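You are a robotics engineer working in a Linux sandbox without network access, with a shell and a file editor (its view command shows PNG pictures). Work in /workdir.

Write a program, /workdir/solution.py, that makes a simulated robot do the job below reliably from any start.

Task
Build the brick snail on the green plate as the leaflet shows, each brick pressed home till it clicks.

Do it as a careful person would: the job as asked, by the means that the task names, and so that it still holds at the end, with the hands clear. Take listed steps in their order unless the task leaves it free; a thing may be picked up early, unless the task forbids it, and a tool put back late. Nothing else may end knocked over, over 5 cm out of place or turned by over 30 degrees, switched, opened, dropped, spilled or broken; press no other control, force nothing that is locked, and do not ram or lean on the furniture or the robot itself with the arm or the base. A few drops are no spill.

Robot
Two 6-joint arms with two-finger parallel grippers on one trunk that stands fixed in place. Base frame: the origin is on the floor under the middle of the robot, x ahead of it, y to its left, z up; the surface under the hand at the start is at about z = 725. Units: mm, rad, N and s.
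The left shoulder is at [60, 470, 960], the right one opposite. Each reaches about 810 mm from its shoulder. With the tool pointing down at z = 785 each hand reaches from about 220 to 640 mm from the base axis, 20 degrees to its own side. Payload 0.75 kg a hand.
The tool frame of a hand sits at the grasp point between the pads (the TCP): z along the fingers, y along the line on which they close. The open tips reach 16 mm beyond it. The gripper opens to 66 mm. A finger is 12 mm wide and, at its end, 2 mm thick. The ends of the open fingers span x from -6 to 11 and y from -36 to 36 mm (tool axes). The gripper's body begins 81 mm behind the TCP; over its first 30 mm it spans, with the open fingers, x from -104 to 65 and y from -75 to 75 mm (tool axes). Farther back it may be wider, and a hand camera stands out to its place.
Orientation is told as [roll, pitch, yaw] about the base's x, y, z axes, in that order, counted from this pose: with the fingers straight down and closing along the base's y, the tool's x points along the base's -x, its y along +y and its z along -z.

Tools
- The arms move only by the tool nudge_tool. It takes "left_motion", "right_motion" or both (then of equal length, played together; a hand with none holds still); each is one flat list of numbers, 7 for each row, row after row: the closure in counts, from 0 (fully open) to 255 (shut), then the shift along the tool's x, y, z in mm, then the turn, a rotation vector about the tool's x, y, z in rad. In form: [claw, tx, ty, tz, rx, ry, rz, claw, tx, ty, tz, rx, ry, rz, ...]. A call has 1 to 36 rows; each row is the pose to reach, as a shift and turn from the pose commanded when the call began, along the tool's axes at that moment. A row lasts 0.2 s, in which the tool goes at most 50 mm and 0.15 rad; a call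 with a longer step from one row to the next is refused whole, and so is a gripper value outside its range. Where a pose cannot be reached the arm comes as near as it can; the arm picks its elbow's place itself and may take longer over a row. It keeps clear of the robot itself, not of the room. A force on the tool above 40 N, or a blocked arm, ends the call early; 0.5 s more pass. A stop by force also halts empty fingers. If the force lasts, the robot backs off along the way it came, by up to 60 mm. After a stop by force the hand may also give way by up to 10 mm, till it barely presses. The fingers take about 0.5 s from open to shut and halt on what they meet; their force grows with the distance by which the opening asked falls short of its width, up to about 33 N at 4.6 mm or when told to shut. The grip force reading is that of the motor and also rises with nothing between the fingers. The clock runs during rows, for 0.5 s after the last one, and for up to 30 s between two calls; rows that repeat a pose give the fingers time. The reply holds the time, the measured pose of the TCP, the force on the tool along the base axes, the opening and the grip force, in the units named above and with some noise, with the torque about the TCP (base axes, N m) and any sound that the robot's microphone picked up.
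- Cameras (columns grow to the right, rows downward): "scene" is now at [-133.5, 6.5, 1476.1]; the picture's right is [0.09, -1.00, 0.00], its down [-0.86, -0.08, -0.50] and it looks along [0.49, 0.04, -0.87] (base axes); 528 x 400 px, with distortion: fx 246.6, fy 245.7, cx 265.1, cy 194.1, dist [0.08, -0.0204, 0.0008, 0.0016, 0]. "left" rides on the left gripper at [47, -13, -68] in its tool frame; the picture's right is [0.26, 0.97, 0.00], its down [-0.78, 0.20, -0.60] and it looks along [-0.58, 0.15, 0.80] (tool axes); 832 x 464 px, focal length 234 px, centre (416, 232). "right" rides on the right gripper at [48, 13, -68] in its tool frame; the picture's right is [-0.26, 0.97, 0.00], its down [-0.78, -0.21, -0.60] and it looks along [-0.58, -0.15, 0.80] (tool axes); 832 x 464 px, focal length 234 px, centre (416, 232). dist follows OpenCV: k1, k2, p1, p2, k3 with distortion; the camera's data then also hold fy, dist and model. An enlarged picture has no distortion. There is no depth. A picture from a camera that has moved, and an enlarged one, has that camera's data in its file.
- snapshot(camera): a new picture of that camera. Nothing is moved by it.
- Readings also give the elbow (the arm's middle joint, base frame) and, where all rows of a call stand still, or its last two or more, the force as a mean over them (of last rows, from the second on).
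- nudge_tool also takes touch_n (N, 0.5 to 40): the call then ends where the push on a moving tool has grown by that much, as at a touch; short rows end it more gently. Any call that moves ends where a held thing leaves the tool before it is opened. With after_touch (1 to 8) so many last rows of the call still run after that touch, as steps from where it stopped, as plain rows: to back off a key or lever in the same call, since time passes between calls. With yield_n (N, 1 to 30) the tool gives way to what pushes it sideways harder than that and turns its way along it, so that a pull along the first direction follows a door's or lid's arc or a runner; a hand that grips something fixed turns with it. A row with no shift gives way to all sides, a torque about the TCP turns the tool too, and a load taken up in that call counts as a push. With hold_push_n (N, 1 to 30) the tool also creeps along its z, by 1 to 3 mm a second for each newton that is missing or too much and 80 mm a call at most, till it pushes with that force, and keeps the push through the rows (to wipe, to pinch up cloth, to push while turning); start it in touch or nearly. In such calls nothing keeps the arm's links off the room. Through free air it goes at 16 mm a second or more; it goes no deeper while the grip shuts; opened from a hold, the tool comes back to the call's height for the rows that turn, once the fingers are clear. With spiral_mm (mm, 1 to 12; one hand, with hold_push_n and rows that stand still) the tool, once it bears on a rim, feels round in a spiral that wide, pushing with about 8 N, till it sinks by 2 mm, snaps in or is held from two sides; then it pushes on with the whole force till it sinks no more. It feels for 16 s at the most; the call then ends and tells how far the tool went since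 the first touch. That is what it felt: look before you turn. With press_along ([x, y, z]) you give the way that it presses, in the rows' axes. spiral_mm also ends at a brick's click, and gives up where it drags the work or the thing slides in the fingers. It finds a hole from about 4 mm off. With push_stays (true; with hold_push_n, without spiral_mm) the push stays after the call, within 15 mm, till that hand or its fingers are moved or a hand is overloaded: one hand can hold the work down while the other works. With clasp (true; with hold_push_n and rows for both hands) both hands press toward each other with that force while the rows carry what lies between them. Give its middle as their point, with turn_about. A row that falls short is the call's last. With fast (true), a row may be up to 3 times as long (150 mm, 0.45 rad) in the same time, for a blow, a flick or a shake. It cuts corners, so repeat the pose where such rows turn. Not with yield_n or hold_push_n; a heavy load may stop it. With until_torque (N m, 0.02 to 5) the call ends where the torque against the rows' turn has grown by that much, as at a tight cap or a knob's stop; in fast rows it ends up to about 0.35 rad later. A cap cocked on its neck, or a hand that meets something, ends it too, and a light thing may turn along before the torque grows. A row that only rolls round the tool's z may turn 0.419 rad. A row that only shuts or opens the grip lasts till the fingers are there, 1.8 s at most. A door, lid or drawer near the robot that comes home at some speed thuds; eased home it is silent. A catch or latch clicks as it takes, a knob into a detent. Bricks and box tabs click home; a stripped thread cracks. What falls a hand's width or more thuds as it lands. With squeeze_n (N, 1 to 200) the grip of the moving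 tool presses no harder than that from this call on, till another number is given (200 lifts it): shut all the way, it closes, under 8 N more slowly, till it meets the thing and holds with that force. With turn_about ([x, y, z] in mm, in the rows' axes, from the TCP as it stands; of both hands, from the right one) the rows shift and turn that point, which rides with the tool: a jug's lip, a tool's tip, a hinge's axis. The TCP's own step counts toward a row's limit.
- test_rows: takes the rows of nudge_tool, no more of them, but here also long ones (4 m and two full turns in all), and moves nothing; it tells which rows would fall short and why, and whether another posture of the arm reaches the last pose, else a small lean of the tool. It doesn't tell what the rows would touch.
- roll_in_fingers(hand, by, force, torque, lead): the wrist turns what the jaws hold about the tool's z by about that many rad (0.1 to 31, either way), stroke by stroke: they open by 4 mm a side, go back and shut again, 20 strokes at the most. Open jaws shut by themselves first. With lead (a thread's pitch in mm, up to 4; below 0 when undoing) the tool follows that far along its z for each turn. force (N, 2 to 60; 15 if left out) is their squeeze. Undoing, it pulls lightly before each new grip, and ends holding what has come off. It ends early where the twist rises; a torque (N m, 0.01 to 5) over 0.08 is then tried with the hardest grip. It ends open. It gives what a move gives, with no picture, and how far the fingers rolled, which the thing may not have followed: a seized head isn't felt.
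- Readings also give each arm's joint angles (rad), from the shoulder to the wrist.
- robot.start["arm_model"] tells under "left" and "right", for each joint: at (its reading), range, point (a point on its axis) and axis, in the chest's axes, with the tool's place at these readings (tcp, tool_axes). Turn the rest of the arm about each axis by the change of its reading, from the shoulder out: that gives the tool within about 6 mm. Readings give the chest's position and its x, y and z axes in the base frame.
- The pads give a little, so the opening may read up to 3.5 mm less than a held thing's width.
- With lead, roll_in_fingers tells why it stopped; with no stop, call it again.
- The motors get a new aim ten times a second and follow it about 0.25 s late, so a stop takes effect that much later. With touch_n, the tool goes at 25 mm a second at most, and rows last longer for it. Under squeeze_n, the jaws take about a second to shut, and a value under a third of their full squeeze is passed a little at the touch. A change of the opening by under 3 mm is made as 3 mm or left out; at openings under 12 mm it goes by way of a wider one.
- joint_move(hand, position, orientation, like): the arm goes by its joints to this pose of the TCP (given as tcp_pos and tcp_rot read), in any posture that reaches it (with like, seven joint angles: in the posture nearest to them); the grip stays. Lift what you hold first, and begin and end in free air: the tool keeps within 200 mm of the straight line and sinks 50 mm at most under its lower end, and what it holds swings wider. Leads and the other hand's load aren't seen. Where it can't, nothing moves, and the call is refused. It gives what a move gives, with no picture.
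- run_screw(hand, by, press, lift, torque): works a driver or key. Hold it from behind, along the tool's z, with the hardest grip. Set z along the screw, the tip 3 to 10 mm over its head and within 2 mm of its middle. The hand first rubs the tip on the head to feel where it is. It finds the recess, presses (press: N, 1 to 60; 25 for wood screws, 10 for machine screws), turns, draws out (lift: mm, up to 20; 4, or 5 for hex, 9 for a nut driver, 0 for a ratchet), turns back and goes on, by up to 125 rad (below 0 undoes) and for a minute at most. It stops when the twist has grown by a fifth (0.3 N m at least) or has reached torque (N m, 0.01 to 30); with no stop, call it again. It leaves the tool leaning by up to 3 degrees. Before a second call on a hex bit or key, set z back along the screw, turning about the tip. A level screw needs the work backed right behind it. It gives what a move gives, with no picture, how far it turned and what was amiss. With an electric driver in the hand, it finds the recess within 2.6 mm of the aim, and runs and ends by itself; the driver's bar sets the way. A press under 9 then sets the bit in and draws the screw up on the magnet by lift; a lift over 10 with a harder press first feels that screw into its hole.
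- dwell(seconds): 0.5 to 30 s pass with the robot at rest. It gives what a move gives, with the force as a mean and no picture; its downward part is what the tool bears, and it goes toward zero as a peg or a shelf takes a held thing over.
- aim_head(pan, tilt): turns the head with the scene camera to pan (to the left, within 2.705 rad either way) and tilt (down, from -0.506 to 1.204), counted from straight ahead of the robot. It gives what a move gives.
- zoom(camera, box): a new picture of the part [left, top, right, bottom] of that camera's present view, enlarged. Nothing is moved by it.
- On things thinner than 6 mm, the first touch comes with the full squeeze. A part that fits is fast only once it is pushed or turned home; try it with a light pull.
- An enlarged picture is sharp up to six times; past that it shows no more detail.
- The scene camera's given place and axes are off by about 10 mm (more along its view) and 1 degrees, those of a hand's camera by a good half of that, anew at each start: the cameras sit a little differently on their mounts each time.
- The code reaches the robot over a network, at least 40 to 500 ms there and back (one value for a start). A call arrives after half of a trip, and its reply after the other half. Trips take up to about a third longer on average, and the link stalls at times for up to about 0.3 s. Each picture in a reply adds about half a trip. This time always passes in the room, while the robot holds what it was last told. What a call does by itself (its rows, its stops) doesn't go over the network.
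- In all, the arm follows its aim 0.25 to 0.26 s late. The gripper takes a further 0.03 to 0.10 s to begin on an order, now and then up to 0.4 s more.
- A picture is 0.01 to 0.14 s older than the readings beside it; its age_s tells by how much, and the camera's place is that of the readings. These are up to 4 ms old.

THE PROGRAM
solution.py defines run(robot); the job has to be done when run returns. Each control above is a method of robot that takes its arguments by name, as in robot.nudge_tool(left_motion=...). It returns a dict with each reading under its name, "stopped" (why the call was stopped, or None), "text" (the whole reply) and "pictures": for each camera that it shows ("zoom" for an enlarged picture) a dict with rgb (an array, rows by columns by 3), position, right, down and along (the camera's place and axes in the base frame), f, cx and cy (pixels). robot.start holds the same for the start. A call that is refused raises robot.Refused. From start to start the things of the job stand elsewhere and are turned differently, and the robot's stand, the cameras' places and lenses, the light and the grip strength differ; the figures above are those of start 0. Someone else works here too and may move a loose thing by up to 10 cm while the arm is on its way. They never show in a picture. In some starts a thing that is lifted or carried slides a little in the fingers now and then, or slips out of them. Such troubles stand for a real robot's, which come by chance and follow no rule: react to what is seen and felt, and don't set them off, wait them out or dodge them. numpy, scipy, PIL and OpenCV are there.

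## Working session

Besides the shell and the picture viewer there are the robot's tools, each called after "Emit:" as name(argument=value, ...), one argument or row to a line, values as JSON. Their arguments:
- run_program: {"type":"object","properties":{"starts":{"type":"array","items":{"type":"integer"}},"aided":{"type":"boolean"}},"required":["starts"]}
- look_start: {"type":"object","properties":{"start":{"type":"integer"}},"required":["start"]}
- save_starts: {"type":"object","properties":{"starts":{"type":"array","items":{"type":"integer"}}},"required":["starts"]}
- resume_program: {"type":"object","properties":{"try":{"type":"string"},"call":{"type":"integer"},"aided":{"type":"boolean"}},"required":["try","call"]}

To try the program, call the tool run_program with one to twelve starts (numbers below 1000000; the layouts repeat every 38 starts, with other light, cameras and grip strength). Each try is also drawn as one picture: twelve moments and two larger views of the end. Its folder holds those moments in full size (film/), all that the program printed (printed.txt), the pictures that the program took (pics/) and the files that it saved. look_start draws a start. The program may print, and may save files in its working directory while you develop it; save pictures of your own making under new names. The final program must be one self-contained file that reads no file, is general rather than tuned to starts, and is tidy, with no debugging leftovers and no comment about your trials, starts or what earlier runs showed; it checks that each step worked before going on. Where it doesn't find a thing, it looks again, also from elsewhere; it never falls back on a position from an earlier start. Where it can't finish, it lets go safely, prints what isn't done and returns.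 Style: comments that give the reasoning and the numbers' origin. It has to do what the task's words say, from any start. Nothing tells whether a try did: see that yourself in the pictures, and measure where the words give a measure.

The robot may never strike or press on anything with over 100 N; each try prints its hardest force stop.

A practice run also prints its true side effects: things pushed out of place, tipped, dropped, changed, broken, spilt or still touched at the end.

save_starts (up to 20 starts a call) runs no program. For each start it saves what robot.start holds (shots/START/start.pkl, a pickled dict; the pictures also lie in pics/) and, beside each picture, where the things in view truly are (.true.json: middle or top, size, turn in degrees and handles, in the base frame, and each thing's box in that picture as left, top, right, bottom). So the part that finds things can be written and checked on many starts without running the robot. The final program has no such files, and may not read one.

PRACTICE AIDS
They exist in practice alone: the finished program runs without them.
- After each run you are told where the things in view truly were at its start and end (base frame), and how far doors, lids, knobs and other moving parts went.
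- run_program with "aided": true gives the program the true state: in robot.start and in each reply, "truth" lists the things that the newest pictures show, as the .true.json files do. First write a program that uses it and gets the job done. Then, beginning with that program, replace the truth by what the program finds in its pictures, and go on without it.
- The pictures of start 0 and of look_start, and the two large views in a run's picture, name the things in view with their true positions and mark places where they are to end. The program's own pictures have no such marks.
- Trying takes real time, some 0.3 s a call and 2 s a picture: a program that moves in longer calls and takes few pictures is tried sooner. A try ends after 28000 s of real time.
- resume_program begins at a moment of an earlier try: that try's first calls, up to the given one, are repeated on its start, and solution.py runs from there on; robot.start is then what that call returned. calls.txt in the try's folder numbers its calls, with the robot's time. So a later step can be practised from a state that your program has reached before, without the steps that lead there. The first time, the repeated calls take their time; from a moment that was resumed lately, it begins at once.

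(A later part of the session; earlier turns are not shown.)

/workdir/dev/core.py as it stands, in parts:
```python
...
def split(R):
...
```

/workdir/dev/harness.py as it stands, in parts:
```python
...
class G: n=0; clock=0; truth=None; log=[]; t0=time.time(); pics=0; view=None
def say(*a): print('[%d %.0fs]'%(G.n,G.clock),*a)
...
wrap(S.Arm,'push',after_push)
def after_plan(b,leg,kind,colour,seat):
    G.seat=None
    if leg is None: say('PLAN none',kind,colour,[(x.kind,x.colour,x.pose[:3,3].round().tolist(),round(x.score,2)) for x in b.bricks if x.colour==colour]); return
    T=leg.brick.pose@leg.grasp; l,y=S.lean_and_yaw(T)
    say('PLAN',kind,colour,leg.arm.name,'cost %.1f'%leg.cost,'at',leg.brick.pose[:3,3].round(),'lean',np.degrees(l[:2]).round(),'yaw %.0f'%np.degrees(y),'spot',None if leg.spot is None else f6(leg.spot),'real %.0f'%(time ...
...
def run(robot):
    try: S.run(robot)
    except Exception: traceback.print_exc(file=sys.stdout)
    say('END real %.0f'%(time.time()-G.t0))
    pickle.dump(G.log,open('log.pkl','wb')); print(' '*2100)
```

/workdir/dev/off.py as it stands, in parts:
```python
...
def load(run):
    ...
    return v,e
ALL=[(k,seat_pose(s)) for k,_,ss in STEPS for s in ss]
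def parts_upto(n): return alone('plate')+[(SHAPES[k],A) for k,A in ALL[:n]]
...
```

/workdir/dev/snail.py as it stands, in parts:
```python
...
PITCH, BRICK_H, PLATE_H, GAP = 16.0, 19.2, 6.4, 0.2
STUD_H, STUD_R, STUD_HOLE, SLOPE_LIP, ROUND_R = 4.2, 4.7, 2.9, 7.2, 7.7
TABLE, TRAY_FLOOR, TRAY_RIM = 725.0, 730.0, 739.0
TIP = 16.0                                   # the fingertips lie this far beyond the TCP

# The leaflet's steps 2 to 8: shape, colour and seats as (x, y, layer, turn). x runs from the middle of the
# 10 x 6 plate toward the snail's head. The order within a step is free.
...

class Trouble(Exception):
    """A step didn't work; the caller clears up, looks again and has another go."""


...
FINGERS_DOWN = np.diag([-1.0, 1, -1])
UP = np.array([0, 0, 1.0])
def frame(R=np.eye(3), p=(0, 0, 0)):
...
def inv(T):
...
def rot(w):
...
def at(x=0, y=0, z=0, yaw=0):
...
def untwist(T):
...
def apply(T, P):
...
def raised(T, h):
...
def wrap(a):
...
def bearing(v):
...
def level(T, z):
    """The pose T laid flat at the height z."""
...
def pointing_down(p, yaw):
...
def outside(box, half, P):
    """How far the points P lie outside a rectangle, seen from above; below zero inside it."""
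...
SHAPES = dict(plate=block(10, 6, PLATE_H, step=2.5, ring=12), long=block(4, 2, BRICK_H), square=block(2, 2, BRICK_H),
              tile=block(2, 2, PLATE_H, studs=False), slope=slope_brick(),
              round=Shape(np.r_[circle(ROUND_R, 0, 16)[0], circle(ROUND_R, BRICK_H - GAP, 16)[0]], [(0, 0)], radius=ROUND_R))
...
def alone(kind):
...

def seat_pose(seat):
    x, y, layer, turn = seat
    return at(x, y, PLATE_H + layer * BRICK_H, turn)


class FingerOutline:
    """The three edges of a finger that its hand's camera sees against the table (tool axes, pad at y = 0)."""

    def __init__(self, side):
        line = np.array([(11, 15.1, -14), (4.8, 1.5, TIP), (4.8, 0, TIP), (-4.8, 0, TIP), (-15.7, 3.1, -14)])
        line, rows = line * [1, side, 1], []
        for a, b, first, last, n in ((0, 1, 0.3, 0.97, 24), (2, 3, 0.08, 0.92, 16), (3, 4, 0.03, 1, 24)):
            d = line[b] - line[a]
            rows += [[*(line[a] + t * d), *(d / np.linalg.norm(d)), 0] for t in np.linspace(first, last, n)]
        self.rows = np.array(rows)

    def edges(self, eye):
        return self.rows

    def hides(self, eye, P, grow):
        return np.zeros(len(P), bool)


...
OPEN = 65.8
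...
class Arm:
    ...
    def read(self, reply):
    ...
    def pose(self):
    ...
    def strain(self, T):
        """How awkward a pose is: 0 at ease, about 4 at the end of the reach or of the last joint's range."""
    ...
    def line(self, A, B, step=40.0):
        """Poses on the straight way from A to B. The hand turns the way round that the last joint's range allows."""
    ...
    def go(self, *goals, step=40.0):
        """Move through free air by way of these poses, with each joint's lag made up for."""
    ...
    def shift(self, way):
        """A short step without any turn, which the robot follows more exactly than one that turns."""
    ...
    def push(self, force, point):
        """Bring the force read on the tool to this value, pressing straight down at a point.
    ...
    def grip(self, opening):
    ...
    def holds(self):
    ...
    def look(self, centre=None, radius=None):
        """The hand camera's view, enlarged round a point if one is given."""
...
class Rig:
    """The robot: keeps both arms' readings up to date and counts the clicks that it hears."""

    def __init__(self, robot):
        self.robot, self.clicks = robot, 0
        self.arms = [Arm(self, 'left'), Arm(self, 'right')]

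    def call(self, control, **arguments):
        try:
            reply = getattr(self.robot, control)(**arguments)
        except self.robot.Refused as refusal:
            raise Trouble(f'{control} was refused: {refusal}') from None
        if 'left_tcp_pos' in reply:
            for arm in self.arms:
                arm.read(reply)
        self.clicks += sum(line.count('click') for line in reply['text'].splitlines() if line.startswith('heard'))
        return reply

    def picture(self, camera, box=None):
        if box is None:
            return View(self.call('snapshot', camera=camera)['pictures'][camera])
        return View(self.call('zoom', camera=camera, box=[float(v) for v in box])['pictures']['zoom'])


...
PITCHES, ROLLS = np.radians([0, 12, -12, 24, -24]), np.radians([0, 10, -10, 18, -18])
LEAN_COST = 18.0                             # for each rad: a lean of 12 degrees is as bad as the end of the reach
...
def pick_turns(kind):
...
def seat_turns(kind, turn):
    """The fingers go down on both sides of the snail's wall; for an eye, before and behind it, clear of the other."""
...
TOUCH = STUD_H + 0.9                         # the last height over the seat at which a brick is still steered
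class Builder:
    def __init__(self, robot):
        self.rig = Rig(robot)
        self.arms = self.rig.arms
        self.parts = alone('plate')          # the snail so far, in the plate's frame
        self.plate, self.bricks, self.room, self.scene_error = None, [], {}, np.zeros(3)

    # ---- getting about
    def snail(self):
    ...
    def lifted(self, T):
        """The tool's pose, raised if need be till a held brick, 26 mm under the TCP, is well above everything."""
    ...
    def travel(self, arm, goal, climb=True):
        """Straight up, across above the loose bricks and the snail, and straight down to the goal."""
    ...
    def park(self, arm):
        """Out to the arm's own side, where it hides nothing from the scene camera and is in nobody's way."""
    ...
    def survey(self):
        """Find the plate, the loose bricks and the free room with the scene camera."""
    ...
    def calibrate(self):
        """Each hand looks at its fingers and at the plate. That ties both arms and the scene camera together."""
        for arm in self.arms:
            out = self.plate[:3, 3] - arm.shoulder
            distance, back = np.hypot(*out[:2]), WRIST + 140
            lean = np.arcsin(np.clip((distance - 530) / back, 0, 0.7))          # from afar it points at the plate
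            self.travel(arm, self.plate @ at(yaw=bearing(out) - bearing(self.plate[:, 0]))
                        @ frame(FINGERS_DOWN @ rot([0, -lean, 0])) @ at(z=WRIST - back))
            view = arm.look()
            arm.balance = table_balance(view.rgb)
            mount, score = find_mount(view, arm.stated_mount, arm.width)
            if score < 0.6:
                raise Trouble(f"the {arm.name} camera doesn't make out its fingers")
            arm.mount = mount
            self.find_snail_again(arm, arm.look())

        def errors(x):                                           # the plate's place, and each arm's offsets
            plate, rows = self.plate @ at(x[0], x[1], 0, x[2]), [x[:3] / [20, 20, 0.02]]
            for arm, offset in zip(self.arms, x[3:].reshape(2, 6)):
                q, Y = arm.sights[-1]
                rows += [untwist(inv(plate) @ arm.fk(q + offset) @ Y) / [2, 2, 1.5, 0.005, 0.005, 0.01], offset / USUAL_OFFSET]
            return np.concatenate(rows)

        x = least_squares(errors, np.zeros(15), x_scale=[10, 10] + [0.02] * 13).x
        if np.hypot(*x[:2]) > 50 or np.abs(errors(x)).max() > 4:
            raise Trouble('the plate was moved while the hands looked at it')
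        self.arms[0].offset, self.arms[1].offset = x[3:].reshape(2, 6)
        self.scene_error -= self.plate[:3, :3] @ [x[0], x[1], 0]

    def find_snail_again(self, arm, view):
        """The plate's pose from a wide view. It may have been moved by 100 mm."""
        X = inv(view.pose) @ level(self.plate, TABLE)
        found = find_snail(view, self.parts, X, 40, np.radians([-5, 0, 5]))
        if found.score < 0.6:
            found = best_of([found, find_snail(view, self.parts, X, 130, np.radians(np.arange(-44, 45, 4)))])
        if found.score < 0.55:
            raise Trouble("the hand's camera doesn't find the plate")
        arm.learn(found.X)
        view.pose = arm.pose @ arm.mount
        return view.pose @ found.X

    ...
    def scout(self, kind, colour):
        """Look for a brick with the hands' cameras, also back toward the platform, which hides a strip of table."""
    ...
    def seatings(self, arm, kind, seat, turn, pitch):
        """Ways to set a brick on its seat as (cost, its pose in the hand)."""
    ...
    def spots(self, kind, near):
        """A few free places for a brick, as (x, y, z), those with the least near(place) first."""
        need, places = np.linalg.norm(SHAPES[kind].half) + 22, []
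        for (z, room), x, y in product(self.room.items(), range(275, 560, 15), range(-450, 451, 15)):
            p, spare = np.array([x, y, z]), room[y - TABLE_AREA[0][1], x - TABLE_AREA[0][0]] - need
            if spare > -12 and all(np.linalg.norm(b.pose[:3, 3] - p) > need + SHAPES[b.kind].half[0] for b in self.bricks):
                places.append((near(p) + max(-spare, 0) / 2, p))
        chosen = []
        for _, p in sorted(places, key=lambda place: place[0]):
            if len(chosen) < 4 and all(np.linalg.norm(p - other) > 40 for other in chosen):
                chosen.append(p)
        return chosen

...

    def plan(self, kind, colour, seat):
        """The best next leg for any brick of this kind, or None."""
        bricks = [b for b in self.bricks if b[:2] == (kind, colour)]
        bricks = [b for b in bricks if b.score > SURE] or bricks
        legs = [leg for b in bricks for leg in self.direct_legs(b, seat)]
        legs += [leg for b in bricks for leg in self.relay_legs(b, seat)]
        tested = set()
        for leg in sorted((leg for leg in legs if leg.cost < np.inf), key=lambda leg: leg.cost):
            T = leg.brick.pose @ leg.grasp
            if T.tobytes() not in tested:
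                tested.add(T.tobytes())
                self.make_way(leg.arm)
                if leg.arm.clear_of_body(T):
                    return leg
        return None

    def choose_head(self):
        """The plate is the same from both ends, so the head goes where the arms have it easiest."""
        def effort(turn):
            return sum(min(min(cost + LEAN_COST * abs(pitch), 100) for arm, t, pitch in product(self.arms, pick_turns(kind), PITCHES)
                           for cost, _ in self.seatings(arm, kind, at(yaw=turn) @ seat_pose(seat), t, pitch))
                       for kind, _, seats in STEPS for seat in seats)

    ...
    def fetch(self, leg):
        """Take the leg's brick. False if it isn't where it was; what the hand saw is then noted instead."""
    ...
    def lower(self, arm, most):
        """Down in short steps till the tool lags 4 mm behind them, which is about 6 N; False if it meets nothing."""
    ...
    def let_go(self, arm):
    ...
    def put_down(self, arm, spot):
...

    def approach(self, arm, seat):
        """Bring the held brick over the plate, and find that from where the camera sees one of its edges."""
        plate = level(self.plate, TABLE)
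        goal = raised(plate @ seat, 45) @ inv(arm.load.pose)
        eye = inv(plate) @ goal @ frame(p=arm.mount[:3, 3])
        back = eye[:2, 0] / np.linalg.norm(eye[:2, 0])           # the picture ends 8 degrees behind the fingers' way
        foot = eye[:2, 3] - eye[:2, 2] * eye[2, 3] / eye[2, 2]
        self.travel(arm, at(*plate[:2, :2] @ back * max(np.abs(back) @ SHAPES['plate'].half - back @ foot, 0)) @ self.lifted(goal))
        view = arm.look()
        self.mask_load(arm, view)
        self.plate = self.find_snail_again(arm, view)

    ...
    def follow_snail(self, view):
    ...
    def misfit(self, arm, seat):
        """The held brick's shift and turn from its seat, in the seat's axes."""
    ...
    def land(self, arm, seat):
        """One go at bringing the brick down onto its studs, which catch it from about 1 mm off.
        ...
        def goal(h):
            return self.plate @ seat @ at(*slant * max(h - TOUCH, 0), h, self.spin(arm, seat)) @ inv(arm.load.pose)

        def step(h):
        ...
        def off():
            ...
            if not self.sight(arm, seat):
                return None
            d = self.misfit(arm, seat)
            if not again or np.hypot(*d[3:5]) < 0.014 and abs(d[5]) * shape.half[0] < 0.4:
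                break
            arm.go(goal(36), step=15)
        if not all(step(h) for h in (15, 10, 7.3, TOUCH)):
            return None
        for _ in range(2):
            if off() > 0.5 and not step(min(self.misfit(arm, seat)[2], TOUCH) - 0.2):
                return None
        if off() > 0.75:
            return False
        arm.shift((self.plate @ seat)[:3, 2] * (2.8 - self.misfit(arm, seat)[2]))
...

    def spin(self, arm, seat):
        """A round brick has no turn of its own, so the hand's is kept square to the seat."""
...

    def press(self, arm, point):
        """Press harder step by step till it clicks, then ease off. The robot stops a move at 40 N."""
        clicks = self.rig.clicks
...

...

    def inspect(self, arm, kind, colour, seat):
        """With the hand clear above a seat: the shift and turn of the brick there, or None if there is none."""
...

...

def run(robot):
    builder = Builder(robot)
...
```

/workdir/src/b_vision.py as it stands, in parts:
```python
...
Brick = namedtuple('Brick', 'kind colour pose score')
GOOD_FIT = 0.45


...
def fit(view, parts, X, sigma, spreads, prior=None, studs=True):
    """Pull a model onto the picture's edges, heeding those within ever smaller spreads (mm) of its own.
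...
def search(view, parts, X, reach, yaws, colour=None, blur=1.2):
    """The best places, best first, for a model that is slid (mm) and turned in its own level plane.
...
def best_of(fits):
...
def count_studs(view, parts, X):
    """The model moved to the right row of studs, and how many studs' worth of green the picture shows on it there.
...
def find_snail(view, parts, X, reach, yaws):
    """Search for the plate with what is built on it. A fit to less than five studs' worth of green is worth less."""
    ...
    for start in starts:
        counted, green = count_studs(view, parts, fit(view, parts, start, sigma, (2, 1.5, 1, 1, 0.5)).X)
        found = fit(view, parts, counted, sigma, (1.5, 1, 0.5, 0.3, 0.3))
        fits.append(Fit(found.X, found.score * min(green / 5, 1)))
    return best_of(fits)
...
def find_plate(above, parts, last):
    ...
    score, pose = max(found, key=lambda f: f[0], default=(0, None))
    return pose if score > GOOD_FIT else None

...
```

```bash
cd /workdir/dev && cat > t23.py <<'E'
import re,sys,numpy as np
np.set_printoptions(suppress=True,linewidth=200,precision=2)
for run in sys.argv[1:]:
    rows=[];sl=None
    for l in open(f'/workdir/runs/{run}/printed.txt'):
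        if 'PLAN' in l: name=' '.join(l.split()[3:6])
        m=re.search(r'slant \[(.*)\]',l)
        if m: sl=np.array(m.group(1).split(),float); rows=[]
        m=re.search(r'sight.*REL \[(.*?)\] F (\S+)',l)
        if m and sl is not None: rows.append(np.r_[np.array(m.group(1).split(),float),float(m.group(2))])
        if 'LANDED' in l:
            u=sl/np.linalg.norm(sl); w=np.array([-u[1],u[0]]); out=[]
            for r in rows:
                if r[2]<12.5: out.append('%5.2f %5.2f z%4.1f F%2.0f'%(r[:2]@u-0.45*max(r[2]-5.1,0),r[:2]@w,r[2],r[6]))
            print(l.split()[0].ljust(5),name[:20].ljust(20),l.split()[-1][0],' | '.join(out))
E
python3 t23.py 012_start1 012_start5 012_start12
```

```text
[48   long yellow right    F  0.03  0.42 z10.1 F 3 |  0.06 -0.31 z 7.3 F 2 | -0.26 -0.64 z 5.3 F 2 | -0.83 -1.15 z 5.3 F 3 | -1.19 -1.23 z 4.9 F 1
[63   long yellow right    T  0.26 -0.90 z 9.7 F 2 |  0.41 -0.92 z 8.0 F 3 |  0.00 -0.02 z 5.4 F 1 | -0.09 -0.01 z 3.8 F 8
[103  long yellow left     T -0.01  0.01 z 7.5 F 3 |  1.09 -1.29 z 4.3 F 2 |  0.01 -0.00 z 3.6 F 2 |  0.01  0.01 z 3.4 F 9
[172  long red left        T  0.66  0.40 z 9.1 F-1 | -0.49 -0.72 z 9.1 F-1 | -0.36 -1.38 z 7.8 F-1 |  0.09 -0.17 z 3.6 F-0 |  0.11 -0.17 z 3.1 F 5
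[210  slope orange right   F  0.02 -0.07 z 9.9 F 1 | -1.51  0.31 z 8.0 F 1 | -1.25  0.78 z 6.1 F 3 | -1.97  1.61 z 5.6 F 2 | -0.89  1.00 z 4.3 F 9
[229  slope orange right   F -0.67 -0.04 z10.7 F 2 |  1.20 -0.28 z 6.8 F 2 | -1.41  0.51 z 5.8 F 2 | -1.97  1.04 z 5.6 F 3 | -0.94  0.59 z 4.1 F 8
[247  slope orange right   T  0.80 -0.69 z10.3 F 1 | -0.26  0.01 z 7.1 F 2 |  0.15 -0.23 z 5.2 F 2 | -0.37  0.28 z 3.4 F 5
[288  slope orange left    T -0.20 -0.20 z10.1 F 1 |  0.44  0.33 z 7.7 F 2 |  0.62  0.86 z 5.3 F 2 | -0.36  0.27 z 4.8 F 2 | -0.04  0.09 z 2.9 F 6
[363  tile red right       T -0.53 -0.49 z11.2 F 2 |  0.44  0.26 z 6.6 F 3 | -0.44 -0.41 z 5.2 F 2 | -0.52 -0.35 z 5.2 F 2 | -0.24 -0.25 z 5.0 F 3 |  0.20 -0.09 z 2.2 F10
[428  square yellow right  T -1.84 -2.97 z12.1 F 1 |  0.91  0.91 z 9.4 F 1 |  1.54  1.92 z 9.0 F 2 |  0.04  0.09 z 3.7 F 4 | -0.01  0.06 z 2.8 F 8
[465  square yellow left   F  0.08  0.05 z10.6 F 2 |  0.47 -0.48 z 6.7 F 2 |  0.31  0.15 z 5.4 F 2 | -1.66  1.28 z 4.2 F 8
[480  square yellow left   T  0.85 -0.32 z10.2 F 2 |  0.19  1.37 z 7.3 F 1 | -0.18 -0.07 z 5.4 F 1 | -0.05 -0.12 z 3.1 F 8
[513  round black left     T  0.09  0.34 z10.3 F 3 | -0.31 -0.33 z 7.1 F 2 | -0.11 -0.12 z 5.4 F 2 |  0.17  0.07 z 0.9 F 6
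[548  round black left     T  0.09  0.15 z10.4 F 2 | -0.15  0.28 z 7.5 F 3 |  0.18 -0.42 z 5.0 F 2 | -0.14 -0.12 z-0.2 F 6
[49   long yellow right    T -0.57 -0.77 z10.4 F 2 | -0.59  0.07 z 7.3 F 2 | -0.27  0.17 z 6.2 F 2 |  0.03 -0.04 z 3.7 F 9
[97   long yellow left     T  1.31  0.66 z 9.6 F 1 | -1.09 -0.28 z 8.0 F 2 | -0.56  0.01 z 4.2 F 2 | -0.54  0.02 z 4.2 F 2 | -0.05  0.04 z 3.9 F 2 |  0.01 -0.14 z 3.1 F10
[134  long red left        T  3.48 -3.15 z10.8 F 2 |  0.31 -0.18 z10.2 F 1 | -0.32  0.61 z 7.1 F 2 | -0.48  0.23 z 6.7 F 2 | -0.27  0.08 z 3.4 F 5
[174  slope orange right   T -0.47 -0.87 z 8.8 F 3 |  0.72  0.29 z 5.7 F 2 |  0.98  0.84 z 4.4 F 3 |  0.12 -0.02 z 3.3 F 4 |  0.14  0.02 z 3.1 F 8
[212  slope orange left    T  1.22 -0.61 z12.4 F 2 | -0.06 -0.97 z 9.5 F 1 | -0.96 -0.91 z 8.5 F 1 |  0.17 -0.58 z 4.4 F 2 |  0.22 -0.01 z 4.2 F 1 |  0.04 -0.03 z 3.1 F 6
[250  tile red right       T -0.04  0.34 z11.3 F 1 |  1.18  0.14 z 6.7 F 1 | -0.40  0.06 z 4.2 F 0 |  0.02 -0.21 z 3.2 F 6
[286  square yellow right  F  0.08  1.64 z 8.1 F 2 | -1.47  0.97 z 8.0 F 2 | -3.48  1.63 z 8.0 F 2 | -0.95  0.37 z 4.4 F 9 | -0.92  0.34 z 4.4 F11
[305  square yellow right  F  0.85  0.62 z 9.7 F 2 | -0.85 -1.00 z 7.2 F 3 | -1.86 -1.37 z 7.4 F 2 | -0.65 -0.99 z 4.8 F 2 | -0.43 -0.72 z 4.2 F 6
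[320  square yellow right  T  0.64  0.43 z 9.8 F 2 | -0.20  0.26 z 7.2 F 2 | -0.21 -0.05 z 5.0 F 2 | -0.05 -0.12 z 3.3 F 6
[359  square yellow left   T  0.65 -0.19 z 9.3 F 2 | -0.36 -1.09 z 5.1 F 3 | -0.66 -0.84 z 4.9 F 1 | -0.55 -0.11 z 4.5 F 0 | -0.19  0.55 z 4.5 F 1 | -0.21  0.71 z 4.1 F12
[400  round black left     F  1.10  1.02 z10.7 F-1 |  0.27  0.78 z10.7 F-2 | -1.37 -1.20 z10.8 F-0 | -0.08  1.26 z 3.7 F 0 | -0.05  0.93 z 3.7 F-2 | -0.63  0.75 z 3.7 F-2
[415  round black left     T -0.02 -0.88 z10.6 F 2 |  0.27 -0.07 z 6.4 F 2 | -0.39  0.01 z 5.5 F 3 | -0.20 -0.44 z 0.2 F 5
[450  round black left     T  0.44  0.60 z12.0 F 2 | -0.76  0.54 z 8.2 F 3 |  0.63  0.64 z 5.3 F 2 |  0.28  0.06 z 2.5 F 4 |  0.43  0.26 z-0.3 F11
[52   long yellow right    T -0.06  0.04 z11.1 F 2 |  0.30 -0.88 z 7.4 F 1 |  0.19 -0.54 z 4.9 F 2 | -0.02  0.06 z 4.0 F 3 | -0.03  0.07 z 3.6 F 8
[119  long yellow right    T -0.32 -1.77 z11.2 F-1 |  0.02 -1.15 z 7.2 F 0 | -0.05 -0.06 z 4.0 F 1 | -0.08 -0.11 z 3.5 F 7
[186  long red right       T -0.06 -1.00 z 9.0 F 1 | -0.99 -0.58 z 7.2 F 2 | -0.22 -1.02 z 4.9 F 2 | -0.17  0.05 z 4.1 F 1 | -0.14  0.10 z 3.6 F 9
[224  slope orange right   F -0.72  0.34 z 9.8 F 0 |  0.37  0.46 z 7.1 F 1 | -0.75 -0.60 z 5.4 F 1 | -1.02 -0.11 z 5.1 F 2 | -1.09 -0.02 z 5.0 F 1
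[239  slope orange right   T  0.51 -0.09 z10.1 F 1 | -1.04 -0.44 z 7.9 F 2 |  0.02 -0.30 z 5.3 F 3 | -0.13  0.27 z 2.8 F 7
[297  slope orange right   F  0.29  0.38 z10.8 F 2 | -0.70 -0.65 z 7.2 F 0 | -1.20 -0.58 z 6.4 F 2 | -1.24 -0.97 z 6.1 F 2 | -0.74 -0.97 z 4.6 F 5
[313  slope orange right   F  0.07  0.06 z10.7 F 1 |  1.84  0.01 z 6.8 F 2 |  0.12 -1.36 z 5.6 F 0 | -0.36 -1.11 z 5.6 F 0 | -1.30 -1.34 z 5.6 F 2
[329  slope orange right   F  0.73  0.24 z 9.5 F 2 | -0.64 -1.16 z 8.1 F 1 | -0.74 -0.74 z 5.6 F 2 | -1.22 -1.54 z 5.5 F 2 | -0.73 -1.00 z 4.5 F 8
[344  slope orange right   T -0.61 -1.15 z 8.1 F 3 | -0.09  0.21 z 4.3 F 2 |  0.06  0.17 z 2.8 F12
[378  tile red right       F -0.46  0.44 z 9.5 F 1 | -0.79  0.56 z 8.3 F 1 | -1.56  1.07 z 6.2 F 1 | -0.97  0.96 z 5.2 F 5 | -0.92  0.94 z 5.1 F 9
[400  tile red right       F -0.36 -0.77 z10.6 F 1 |  0.40 -0.12 z 7.0 F 1 | -0.56  0.60 z 5.6 F 2 | -1.45  1.11 z 5.8 F 1 | -0.99  1.10 z 5.0 F 6
[419  tile red right       F -0.62 -0.26 z10.4 F 1 | -0.03 -0.10 z 7.2 F 0 |  0.71 -0.28 z 5.2 F 1 | -0.90  1.01 z 5.0 F 2 | -0.94  1.19 z 5.3 F 2
[437  tile red right       T  0.04 -0.77 z11.0 F 1 | -0.02 -0.29 z 7.7 F 1 |  0.26 -0.01 z 5.4 F 1 | -0.17  0.25 z 3.5 F 8
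[479  square yellow right  T  0.45 -0.44 z 9.0 F 2 | -0.15 -0.06 z 8.0 F 3 | -0.03 -0.59 z 5.2 F 1 | -0.02 -0.59 z 5.2 F 2 | -0.13 -0.49 z 4.4 F 2 |  0.01 -0.17 z 3.2 F 6
[544  square yellow right  F  0.01  0.39 z10.2 F 1 |  1.38  0.69 z 6.7 F 1 | -1.24 -0.35 z 5.8 F 1 | -1.34 -0.16 z 5.9 F 2 | -1.22 -0.39 z 5.1 F 2
[559  square yellow right  T  0.69  0.83 z 9.9 F 2 |  0.01 -0.23 z 7.7 F 1 | -0.37  0.06 z 5.7 F 2 |  0.25 -0.03 z 3.0 F 8
[622  round black right    F  1.47 -0.14 z10.2 F 1 |  0.83 -0.10 z 7.4 F 1 |  0.46  0.94 z 4.7 F 2 | -1.60 -0.71 z 5.1 F 1 | -1.62 -0.71 z 5.1 F 2
[637  round black right    T -1.22 -0.18 z 7.3 F 2 | -0.45 -0.16 z 5.7 F 3 | -0.06 -0.05 z-0.0 F 6
[701  round black right    T -0.70 -0.10 z11.2 F 1 |  0.62  0.04 z 7.7 F 2 | -1.00 -0.02 z 5.6 F 2 | -1.03 -0.07 z 5.6 F 0 | -0.88 -0.01 z 5.5 F 2 |  0.29 -0.46 z 3.8 F12
```

```bash
cd /workdir && python3 - <<'E'
def sub(p,a,b,cnt=1):
    s=open(p).read(); assert s.count(a)>=1,(p,a); open(p,'w').write(s.replace(a,b,cnt))
def between(p,a,b,new):
    s=open(p).read(); i=s.index(a); j=s.index(b,i) if b else len(s); open(p,'w').write(s[:i]+new+s[j:])
A,B,C,Dd='src/a_geometry.py','src/b_vision.py','src/c_arm.py','src/d_builder.py'
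between(A,"# The leaflet's steps 2 to 8","class Trouble",'''# The leaflet's steps 2 to 8, brick by brick. x runs from the middle of the 10 x 6 plate toward the snail's head.
Step = namedtuple('Step', 'kind colour x y layer turn')
STEPS = [Step('long', 'yellow', -32, 0, 0, 0), Step('long', 'yellow', 32, 0, 0, 0),
         Step('long', 'red', -16, 0, 1, 0),
         Step('slope', 'orange', -32, 0, 2, np.pi), Step('slope', 'orange', 0, 0, 2, 0),
         Step('tile', 'red', -16, 0, 3, 0),
         Step('square', 'yellow', 48, 0, 1, 0),
         Step('square', 'yellow', 48, 0, 2, 0),
         Step('round', 'black', 56, -8, 3, 0), Step('round', 'black', 56, 8, 3, 0)]


''')
between(A,"def seat_pose","class FingerOutline",'''def seat_of(step):
    return at(step.x, step.y, PLATE_H + step.layer * BRICK_H, step.turn)


''')
sub(B,'''        counted, green = count_studs(view, parts, fit(view, parts, start, sigma, (2, 1.5, 1, 1, 0.5)).X)
        found = fit(view, parts, counted, sigma, (1.5, 1, 0.5, 0.3, 0.3))
''','''        found = fit(view, parts, start, sigma, (2, 1.5, 1, 1))
        for _ in range(2):
            counted, green = count_studs(view, parts, found.X)
            found = fit(view, parts, counted, sigma, (1, 0.5, 0.3, 0.3))
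''')
sub(B,"    return pose if score > GOOD_FIT else None","    return pose if score > FAIR_FIT else None")
sub(B,"GOOD_FIT = 0.45\n","GOOD_FIT, FAIR_FIT = 0.45, 0.4               # the second for the plate from afar, where blur costs its studs 0.15\n")
sub(C,'''keeps both arms' readings up to date and counts the clicks that it hears."""''','''keeps both arms' readings up to date and counts the bricks that it has heard click home."""''')
sub(C,"self.robot, self.clicks = robot, 0","self.robot, self.home = robot, 0")
sub(C,'''        self.clicks += sum(line.count('click') for line in reply['text'].splitlines() if line.startswith('heard'))
''','''        heard = ' '.join(line for line in reply['text'].splitlines() if line.startswith('heard'))
        self.home += heard.count('click') - heard.count('pop')    # a brick that is pried loose pops
''')
sub(Dd,'''        self.parts = alone('plate')          # the snail so far, in the plate's frame
''','''        self.built, self.parts = [], alone('plate')              # the steps done, and their model in the plate's frame
''')
sub(Dd,'''        if found.score < 0.6:
            found = best_of([found, find_snail(view, self.parts, X, 130, np.radians(np.arange(-44, 45, 4)))])
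        if found.score < 0.55:''','''        if found.score < 0.52:
            found = best_of([found, find_snail(view, self.parts, X, 130, np.radians(np.arange(-44, 45, 4)))])
        if found.score < FAIR_FIT:''')
sub(Dd,'''            if spare > -12 and all(''','''            spare = min(spare, outside(self.plate, SHAPES['plate'].half, p) - need)
            if spare > -12 and all(''')
sub(Dd,'''for arm, t, pitch in product(self.arms, pick_turns(kind), PITCHES)
                           for cost, _ in self.seatings(arm, kind, at(yaw=turn) @ seat_pose(seat), t, pitch))
                       for kind, _, seats in STEPS for seat in seats)''','''for arm, t, pitch in product(self.arms, pick_turns(step.kind), PITCHES)
                           for cost, _ in self.seatings(arm, step.kind, at(yaw=turn) @ seat_of(step), t, pitch))
                       for step in STEPS)''')
sub(Dd,'''            return self.plate @ seat @ at(*slant * max(h - TOUCH, 0), h, self.spin(arm, seat)) @ inv(arm.load.pose)
''','''            return self.plate @ seat @ at(*slant * max(h - TOUCH + 0.3, 0), h, self.spin(arm, seat)) @ inv(arm.load.pose)
''')
sub(Dd,'''        for _ in range(2):
            if off() > 0.5 and not step(min(self.misfit(arm, seat)[2], TOUCH) - 0.2):
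                return None
''','''        for _ in range(2):                                       # it can go on along the slant, but not back
            d = self.misfit(arm, seat)
            if off() > 0.55 and d[:2] @ slant > -0.3 and not step(min(d[2], TOUCH) - 0.3):
                return None
''')
between(Dd,"    def press(self, arm, point):","    def inspect(",'''    def loose(self, held=0):
        """How many bricks have yet to click."""
        return len(self.built) + held - self.rig.home

    def press(self, arm, kind, point):
        """Press harder step by step till all has clicked, then ease off. That can pry a brick loose again.

        One stud takes about 10 N, four take 20 N and eight 30 N. The robot stops a move at 40 N."""
        held = arm.load is not None
        for _ in range(3):
            loose = self.loose(held)
            for force in (13, 17, 22, 27) if kind == 'round' else (20, 26, 31, 35, 38, 45):
                if self.loose(held) >= max(loose, 1):
                    arm.push(force, point)
            clicked = self.loose(held) < loose
            for _ in range(3):
                if arm.force > 6:
                    arm.push(3, point)
            if not clicked or self.loose(held) <= 0:
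                return

    def place(self, arm, step):
        """Set the held brick on its seat, press it and let go."""
        seat, landed = seat_of(step), None
        try:
            for _ in range(12):
                if landed is None:
                    self.approach(arm, seat)
                landed = self.land(arm, seat)
                if landed or self.loose(1) <= 0:
                    return self.press(arm, step.kind, (self.plate @ seat)[:3, 3])
                arm.go(raised(arm.pose, 10), step=6)
            raise Trouble("the brick doesn't find its studs")
        finally:                                                 # on its studs it would take the snail along
            if arm.load and self.misfit(arm, seat)[2] < TOUCH + 1:
                self.let_go(arm)

''')
between(Dd,"    def inspect(",None,'''    def inspect(self, arm, step):
        """With the hand clear above a seat: the shift and turn of the brick there, or None if there is none."""
        seat = seat_of(step)
        others = alone('plate') + [(SHAPES[s.kind], seat_of(s)) for s in self.built if s != step]
        arm.grip(OPEN)
        view = arm.look(apply(self.plate @ seat, [0, 0, 10]), 60 if step.kind == 'round' else 80)
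        fingers = view.blockers
        view.blockers = fingers + [(SHAPES[step.kind], inv(view.pose) @ self.plate @ seat, 4)]
        if not self.follow_snail(view):
            self.plate = self.find_snail_again(arm, view)
        view.blockers = fingers + [(shape, inv(view.pose) @ self.plate @ A, -0.3) for shape, A in others[1:]]
        X = inv(view.pose) @ self.plate @ seat
        found = best_of(fit(view, alone(step.kind), X @ at(z=z), [0.3, 0.3, 3, 0.03, 0.03, 0.01], (1, 0.7, 0.5, 0.3, 0.25))
                        for z in (0, 3))
        return untwist(inv(X) @ found.X) if found.score > GOOD_FIT else None

    def note(self, built):
        self.built = built
        self.parts = alone('plate') + [(SHAPES[step.kind], seat_of(step)) for step in built]

    def press_again(self, step):
        """Press a brick that sits on its studs with the shut fingertips, on its middle or between a slope's studs."""
        shape, seat = SHAPES[step.kind], seat_of(step)
        point = seat @ at(-8 * (step.kind == 'slope'), 0, shape.top + STUD_H * (step.kind == 'round'))
        ways = [(arm, point @ at(yaw=turn) @ frame(FINGERS_DOWN @ rot([0, pitch, 0])) @ at(z=-TIP), abs(pitch))
                for arm, turn, pitch in product(self.arms, seat_turns(step.kind, 0), PITCHES)]
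        arm, tool, _ = min(ways, key=lambda way: way[0].strain(self.plate @ way[1]) + LEAN_COST * way[2])
        arm.grip(OPEN)
        self.vantage(arm, raised(self.plate @ tool, 45))
        self.plate = self.find_snail_again(arm, arm.look())
        self.travel(arm, raised(self.plate @ tool, 22))
        if self.inspect(arm, step) is None:
            self.note([s for s in self.built if s != step])
            raise Trouble(f'the {step.colour} {step.kind} brick has come off')
        arm.grip(0)
        for h in (15, 10, 6):
            arm.shift((raised(self.plate @ tool, h) - arm.pose)[:3, 3])
        if self.lower(arm, 10):
            self.press(arm, step.kind, (self.plate @ point)[:3, 3])
        arm.go(raised(arm.pose, 25), step=12)

    def secure(self):
        """A pop doesn't tell which brick came loose, so the uppermost ones are pressed, the newest first."""
        def covers(a, b):
            return a.layer > b.layer and (np.abs([a.x - b.x, a.y - b.y]) < SHAPES[a.kind].half + SHAPES[b.kind].half).all()

        uppermost = [b for b in self.built[::-1] if not any(covers(a, b) for a in self.built)]
        for step in uppermost[:1] + uppermost:
            if self.loose() > 0:
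                self.press_again(step)

    def add(self, step):
        """Bring a brick to its seat, by as many legs as that takes."""
        for _ in range(6):
            leg = self.plan(step)
            if leg is None:
                self.scout(step.kind, step.colour)
                leg = self.plan(step)
            if leg is None:
                raise Trouble('none is to be had')
            if not self.fetch(leg):
                continue
            if leg.spot is not None:
                self.put_down(leg.arm, leg.spot)
                continue
            self.place(leg.arm, step)
            if self.loose(1) > 0 and self.inspect(leg.arm, step) is None:
                raise Trouble("it isn't on its seat")
            self.note(self.built + [step])
            return
        raise Trouble("it doesn't get to the plate")

    def clear_up(self):
        """Set down what a hand still holds, and let go."""
        for arm in self.arms:
            if arm.load and arm.holds():
                spots = self.spots(arm.load.kind, lambda p: arm.strain(pointing_down(p + TIP * UP, 0)) + np.linalg.norm(p - arm.pose[:3, 3]) / 50)
                self.put_down(arm, at(*spots[0], bearing((arm.pose @ arm.load.pose)[:, 0])))
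            elif not arm.parked:
                self.let_go(arm)
            arm.grip(OPEN)

    def missing(self):
        return [step for step in STEPS if step not in self.built]

    def build(self):
        """Go on from wherever the job stands."""
        self.survey()
        if not self.calibrated:
            self.calibrate()
            self.survey()
            self.choose_head()
            self.calibrated = True
        self.secure()
        while self.missing():
            self.add(self.missing()[0])
            self.secure()
        if self.loose() > 0:
            raise Trouble("a brick hasn't clicked")


def run(robot):
    builder, setbacks = Builder(robot), []
    while setbacks.count(len(builder.built)) < 5 and len(setbacks) < 25:
        try:
            if setbacks:
                builder.clear_up()
            builder.build()
            print('The snail is built.')
            break
        except Trouble as trouble:
            setbacks.append(len(builder.built))
            print(f'After {len(builder.built)} bricks: {trouble}')
    else:
        print('Not done:', ', '.join(f'{step.colour} {step.kind}' for step in builder.missing()) or 'a brick is not pressed home')
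    for arm in builder.arms:
        try:
            builder.park(arm)
        except Trouble as trouble:
            print(f'The {arm.name} hand is not parked: {trouble}')
''')
sub(Dd,"        self.plate, self.bricks, self.room, self.scene_error = None, [], {}, np.zeros(3)\n","        self.plate, self.bricks, self.room, self.scene_error, self.calibrated = None, [], {}, np.zeros(3), False\n")
sub(Dd,'''    def plan(self, kind, colour, seat):
        """The best next leg for any brick of this kind, or None."""
        bricks = [b for b in self.bricks if b[:2] == (kind, colour)]
''','''    def plan(self, step):
        """The best next leg for any brick that this step can use, or None."""
        bricks, seat = [b for b in self.bricks if b[:2] == step[:2]], seat_of(step)
''')
between(Dd,"    def approach(self, arm, seat):","        view = arm.look()\n        self.mask_load",'''    def vantage(self, arm, goal):
        """Go above the goal, but so far back that the camera sees the plate's near edge and can count its studs."""
        plate = level(self.plate, TABLE)
        eye = inv(plate) @ goal @ frame(p=arm.mount[:3, 3])
        back = eye[:2, 0] / np.linalg.norm(eye[:2, 0])           # the picture ends 8 degrees behind the fingers' way
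        foot = eye[:2, 3] - eye[:2, 2] * eye[2, 3] / eye[2, 2]
        self.travel(arm, at(*plate[:2, :2] @ back * max(np.abs(back) @ SHAPES['plate'].half - back @ foot, 0)) @ self.lifted(goal))

    def approach(self, arm, seat):
        """Bring the held brick over the plate, and find that afresh."""
        self.vantage(arm, raised(level(self.plate, TABLE) @ seat, 45) @ inv(arm.load.pose))
''')
H='dev/harness.py'
sub(H,"def after_plan(b,leg,kind,colour,seat):\n    G.seat=None","def after_plan(b,leg,step):\n    G.seat=None; kind,colour=step[:2]")
sub(H,"def run(robot):","""def before_clear(b):
    say('TRUTH at trouble',[(t['name'][:22],np.round(t['centre']).tolist()) for t in G.truth or [] if 'brick' in t['name'] or 'tile' in t['name']][:3],[(a.name,a.pose[:3,3].round(),a.width) for a in b.arms])
wrap(S.Builder,'clear_up',None,before_clear)
wrap(S.Builder,'note',lambda b,r,built: say('BUILT',len(built),'home',b.rig.home))
wrap(S.Builder,'press_again',None,lambda b,step: say('PRESS AGAIN',step))
wrap(S.Builder,'place',lambda b,r,arm,step: b.inspect(arm,step) if b.loose(1)<=0 else None)
def run(robot):""")
sub('dev/off.py',"ALL=[(k,seat_pose(s)) for k,_,ss in STEPS for s in ss]","ALL=[(s.kind,seat_of(s)) for s in STEPS]")
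E
sh dev/mk.sh; cd dev; python3 -m pyflakes snail.py 2>/dev/null | head; python3 t20.py; cat > judge.py <<'E'
"""judge.py RUNPREFIX: compares the true end places with the leaflet; summarises the log"""
import sys,re,glob,json,numpy as np,os
for d in sorted(sum((glob.glob(f'/workdir/runs/{a}*') for a in sys.argv[1:]),[]),key=lambda d:(d.split('_')[0],int(d.split('start')[1]))):
    t=open(d+'/printed.txt').read()
    print('==',os.path.basename(d),'landed T/F/None',[t.count('LANDED '+k) for k in ('True','False','None')],'clicks',len(re.findall('heard.*click',t)),'pops',len(re.findall('heard.*pop',t)),'again',t.count('PRESS AGAIN'),'relays',len(re.findall(r'PLAN.*spot \[',t)),'missed',t.count('fetched False'))
    for l in t.split('\n'):
        if re.search(r'^After|Not done|built\.|Error|TRUTH|PLAN none|not parked|thud|left the|END',l) or ('TEXT' in l and not re.search(r"\['heard: (click|pop)'\]|out of reach",l)): print('   ',l[:230])
E
ls ../runs/012_start1
```

```text
012_start3 10 0.52 [408.33  17.2  719.62  -1.84  -0.41 150.86] [380.    31.7  725.     0.     0.   153.81] 0.6s
012_start8 10 0.49 [ 405.87 -136.37  724.39   -2.75   -0.79   83.94] [ 416.5  -125.8   725.      0.      0.     84.51] 0.8s
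012_start1 124 0.64 [328.39 -29.41 728.12  -1.72   0.47 155.57] [329.21 -29.33 725.     0.     0.   155.72] 1.0s
012_start1 312 0.53 [323.4  -31.17 724.96  -0.52  -0.16 154.08] [322.6  -22.75 725.     0.     0.   154.  ] 1.4s
012_start1 384 0.50 [323.03 -32.3  722.31  -4.66  -0.65 153.98] [322.84 -30.76 725.     0.     0.   154.07] 2.1s
calls.txt
film
film.png
log.pkl
pics
printed.txt
solution.py
```

```bash
cd /workdir/dev && cat > names.py <<'E'
import ast,builtins,sys,symtable
src=open('/workdir/dev/snail.py').read()
import snail
def walk(t):
    for s in t.get_symbols():
        if s.is_global() and s.is_referenced() and not hasattr(snail,s.get_name()) and not hasattr(builtins,s.get_name()): print('undefined',s.get_name(),'in',t.get_name())
    for c in t.get_children(): walk(c)
walk(symtable.symtable(src,'snail','exec'))
tree=ast.parse(src)
attrs={n.attr for n in ast.walk(tree) if isinstance(n,ast.Attribute) and isinstance(n.ctx,ast.Store)}|{n.name for n in ast.walk(tree) if isinstance(n,ast.FunctionDef)}
for n in ast.walk(tree):
    if isinstance(n,ast.Attribute) and isinstance(n.value,ast.Name) and n.value.id in('self','arm','view','builder') and n.attr not in attrs: print('attr?',n.attr,n.lineno)
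used={n.attr for n in ast.walk(tree) if isinstance(n,ast.Attribute) and isinstance(n.ctx,ast.Load)}|{n.id for n in ast.walk(tree) if isinstance(n,ast.Name) and isinstance(n.ctx,ast.Load)}
for n in ast.walk(tree):
    if isinstance(n,ast.FunctionDef) and n.name not in used and n.name not in('run','__init__'): print('unused',n.name)
for k in vars(snail):
    if k.isupper() and k not in used: print('unused',k)
print('longest line',max(map(len,src.split('\n'))),'lines',src.count('\n'))
E
python3 names.py; cat > verdict.py <<'E'
import numpy as np,re
WANT=[('yellow two-by-four',-32,0,743),('yellow two-by-four',32,0,743),('red two-by-four',-16,0,762),('orange',-32,0,781.5),('orange',0,0,781.5),('red two-by-two',-16,0,792),('yellow two-by-two',48,0,762),('yellow two-by-two',48,0,781.5),('black',56,-8,801),('black',56,8,801)]
def verdict(things):
    """things: (name, centre, yaw)"""
    pl=[t for t in things if 'plate' in t[0]]
    if not pl: return 'no plate'
    _,c,yaw=pl[0]; best=None
    for a in (yaw,yaw+180):
        r=np.radians(a); R=np.array([[np.cos(r),np.sin(r)],[-np.sin(r),np.cos(r)]]); bad=[]
        for name,x,y,z in WANT:
            ok=False
            for n,p,w in things:
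                if n.startswith(name):
                    q=R@(np.array(p[:2])-c[:2])
                    good=np.hypot(q[0]-x,q[1]-y)<2.5 and abs(p[2]-z)<1.3
                    if name=='orange': good&=abs((w-a-(180 if x else 0)+180)%360-180)<5
                    ok|=good
            if not ok: bad.append((name,x,y))
        if best is None or len(bad)<len(best): best=bad
    return 'ALL TEN RIGHT' if not best else f'WRONG {best}'
def parse(line): return [(m[0].strip(),[float(v) for v in m[1].split(',')],float(m[2])) for m in re.findall(r'[:;] ([a-z\- ]+) middle \[(.*?)\], turned (\S+) degrees',line)]
E
python3 - <<'E'
p='/workdir/dev/harness.py'; s=open(p).read()
s=s.replace("    say('END real %.0f'%(time.time()-G.t0))\n","""    r=robot.snapshot(camera='scene'); v=''
    if r.get('truth'):
        from verdict import verdict
        v=verdict([(t['name'],t['centre'],t['yaw']) for t in r['truth'] if 'centre' in t])
    say('END real %.0f'%(time.time()-G.t0),v)
""").replace("print(' '*2100)","print(' '*2100); print(v)")
open(p,'w').write(s)
import pickle
L=pickle.load(open('/workdir/runs/012_start5/log.pkl','rb'))
print([e['r']['truth'] for e in L if e['control']=='zoom'][1][:2])
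E
```

```text
undefined side in top
longest line 149 lines 1390
[{'name': 'green base plate', 'centre': [429.0, -43.0, 730.0], 'size': [160.0, 96.0, 11.0], 'yaw': -15.0, 'tilt': 0, 'foot_top_z': [725.0, 736.0]}, {'name': 'yellow two-by-four brick', 'centre': [293.0, -219.0, 742.0], 'size': [64.0, 32.0, 23.0], 'yaw': -101.0, 'tilt': 0, 'foot_top_z': [730.0, 753.0]}]
```

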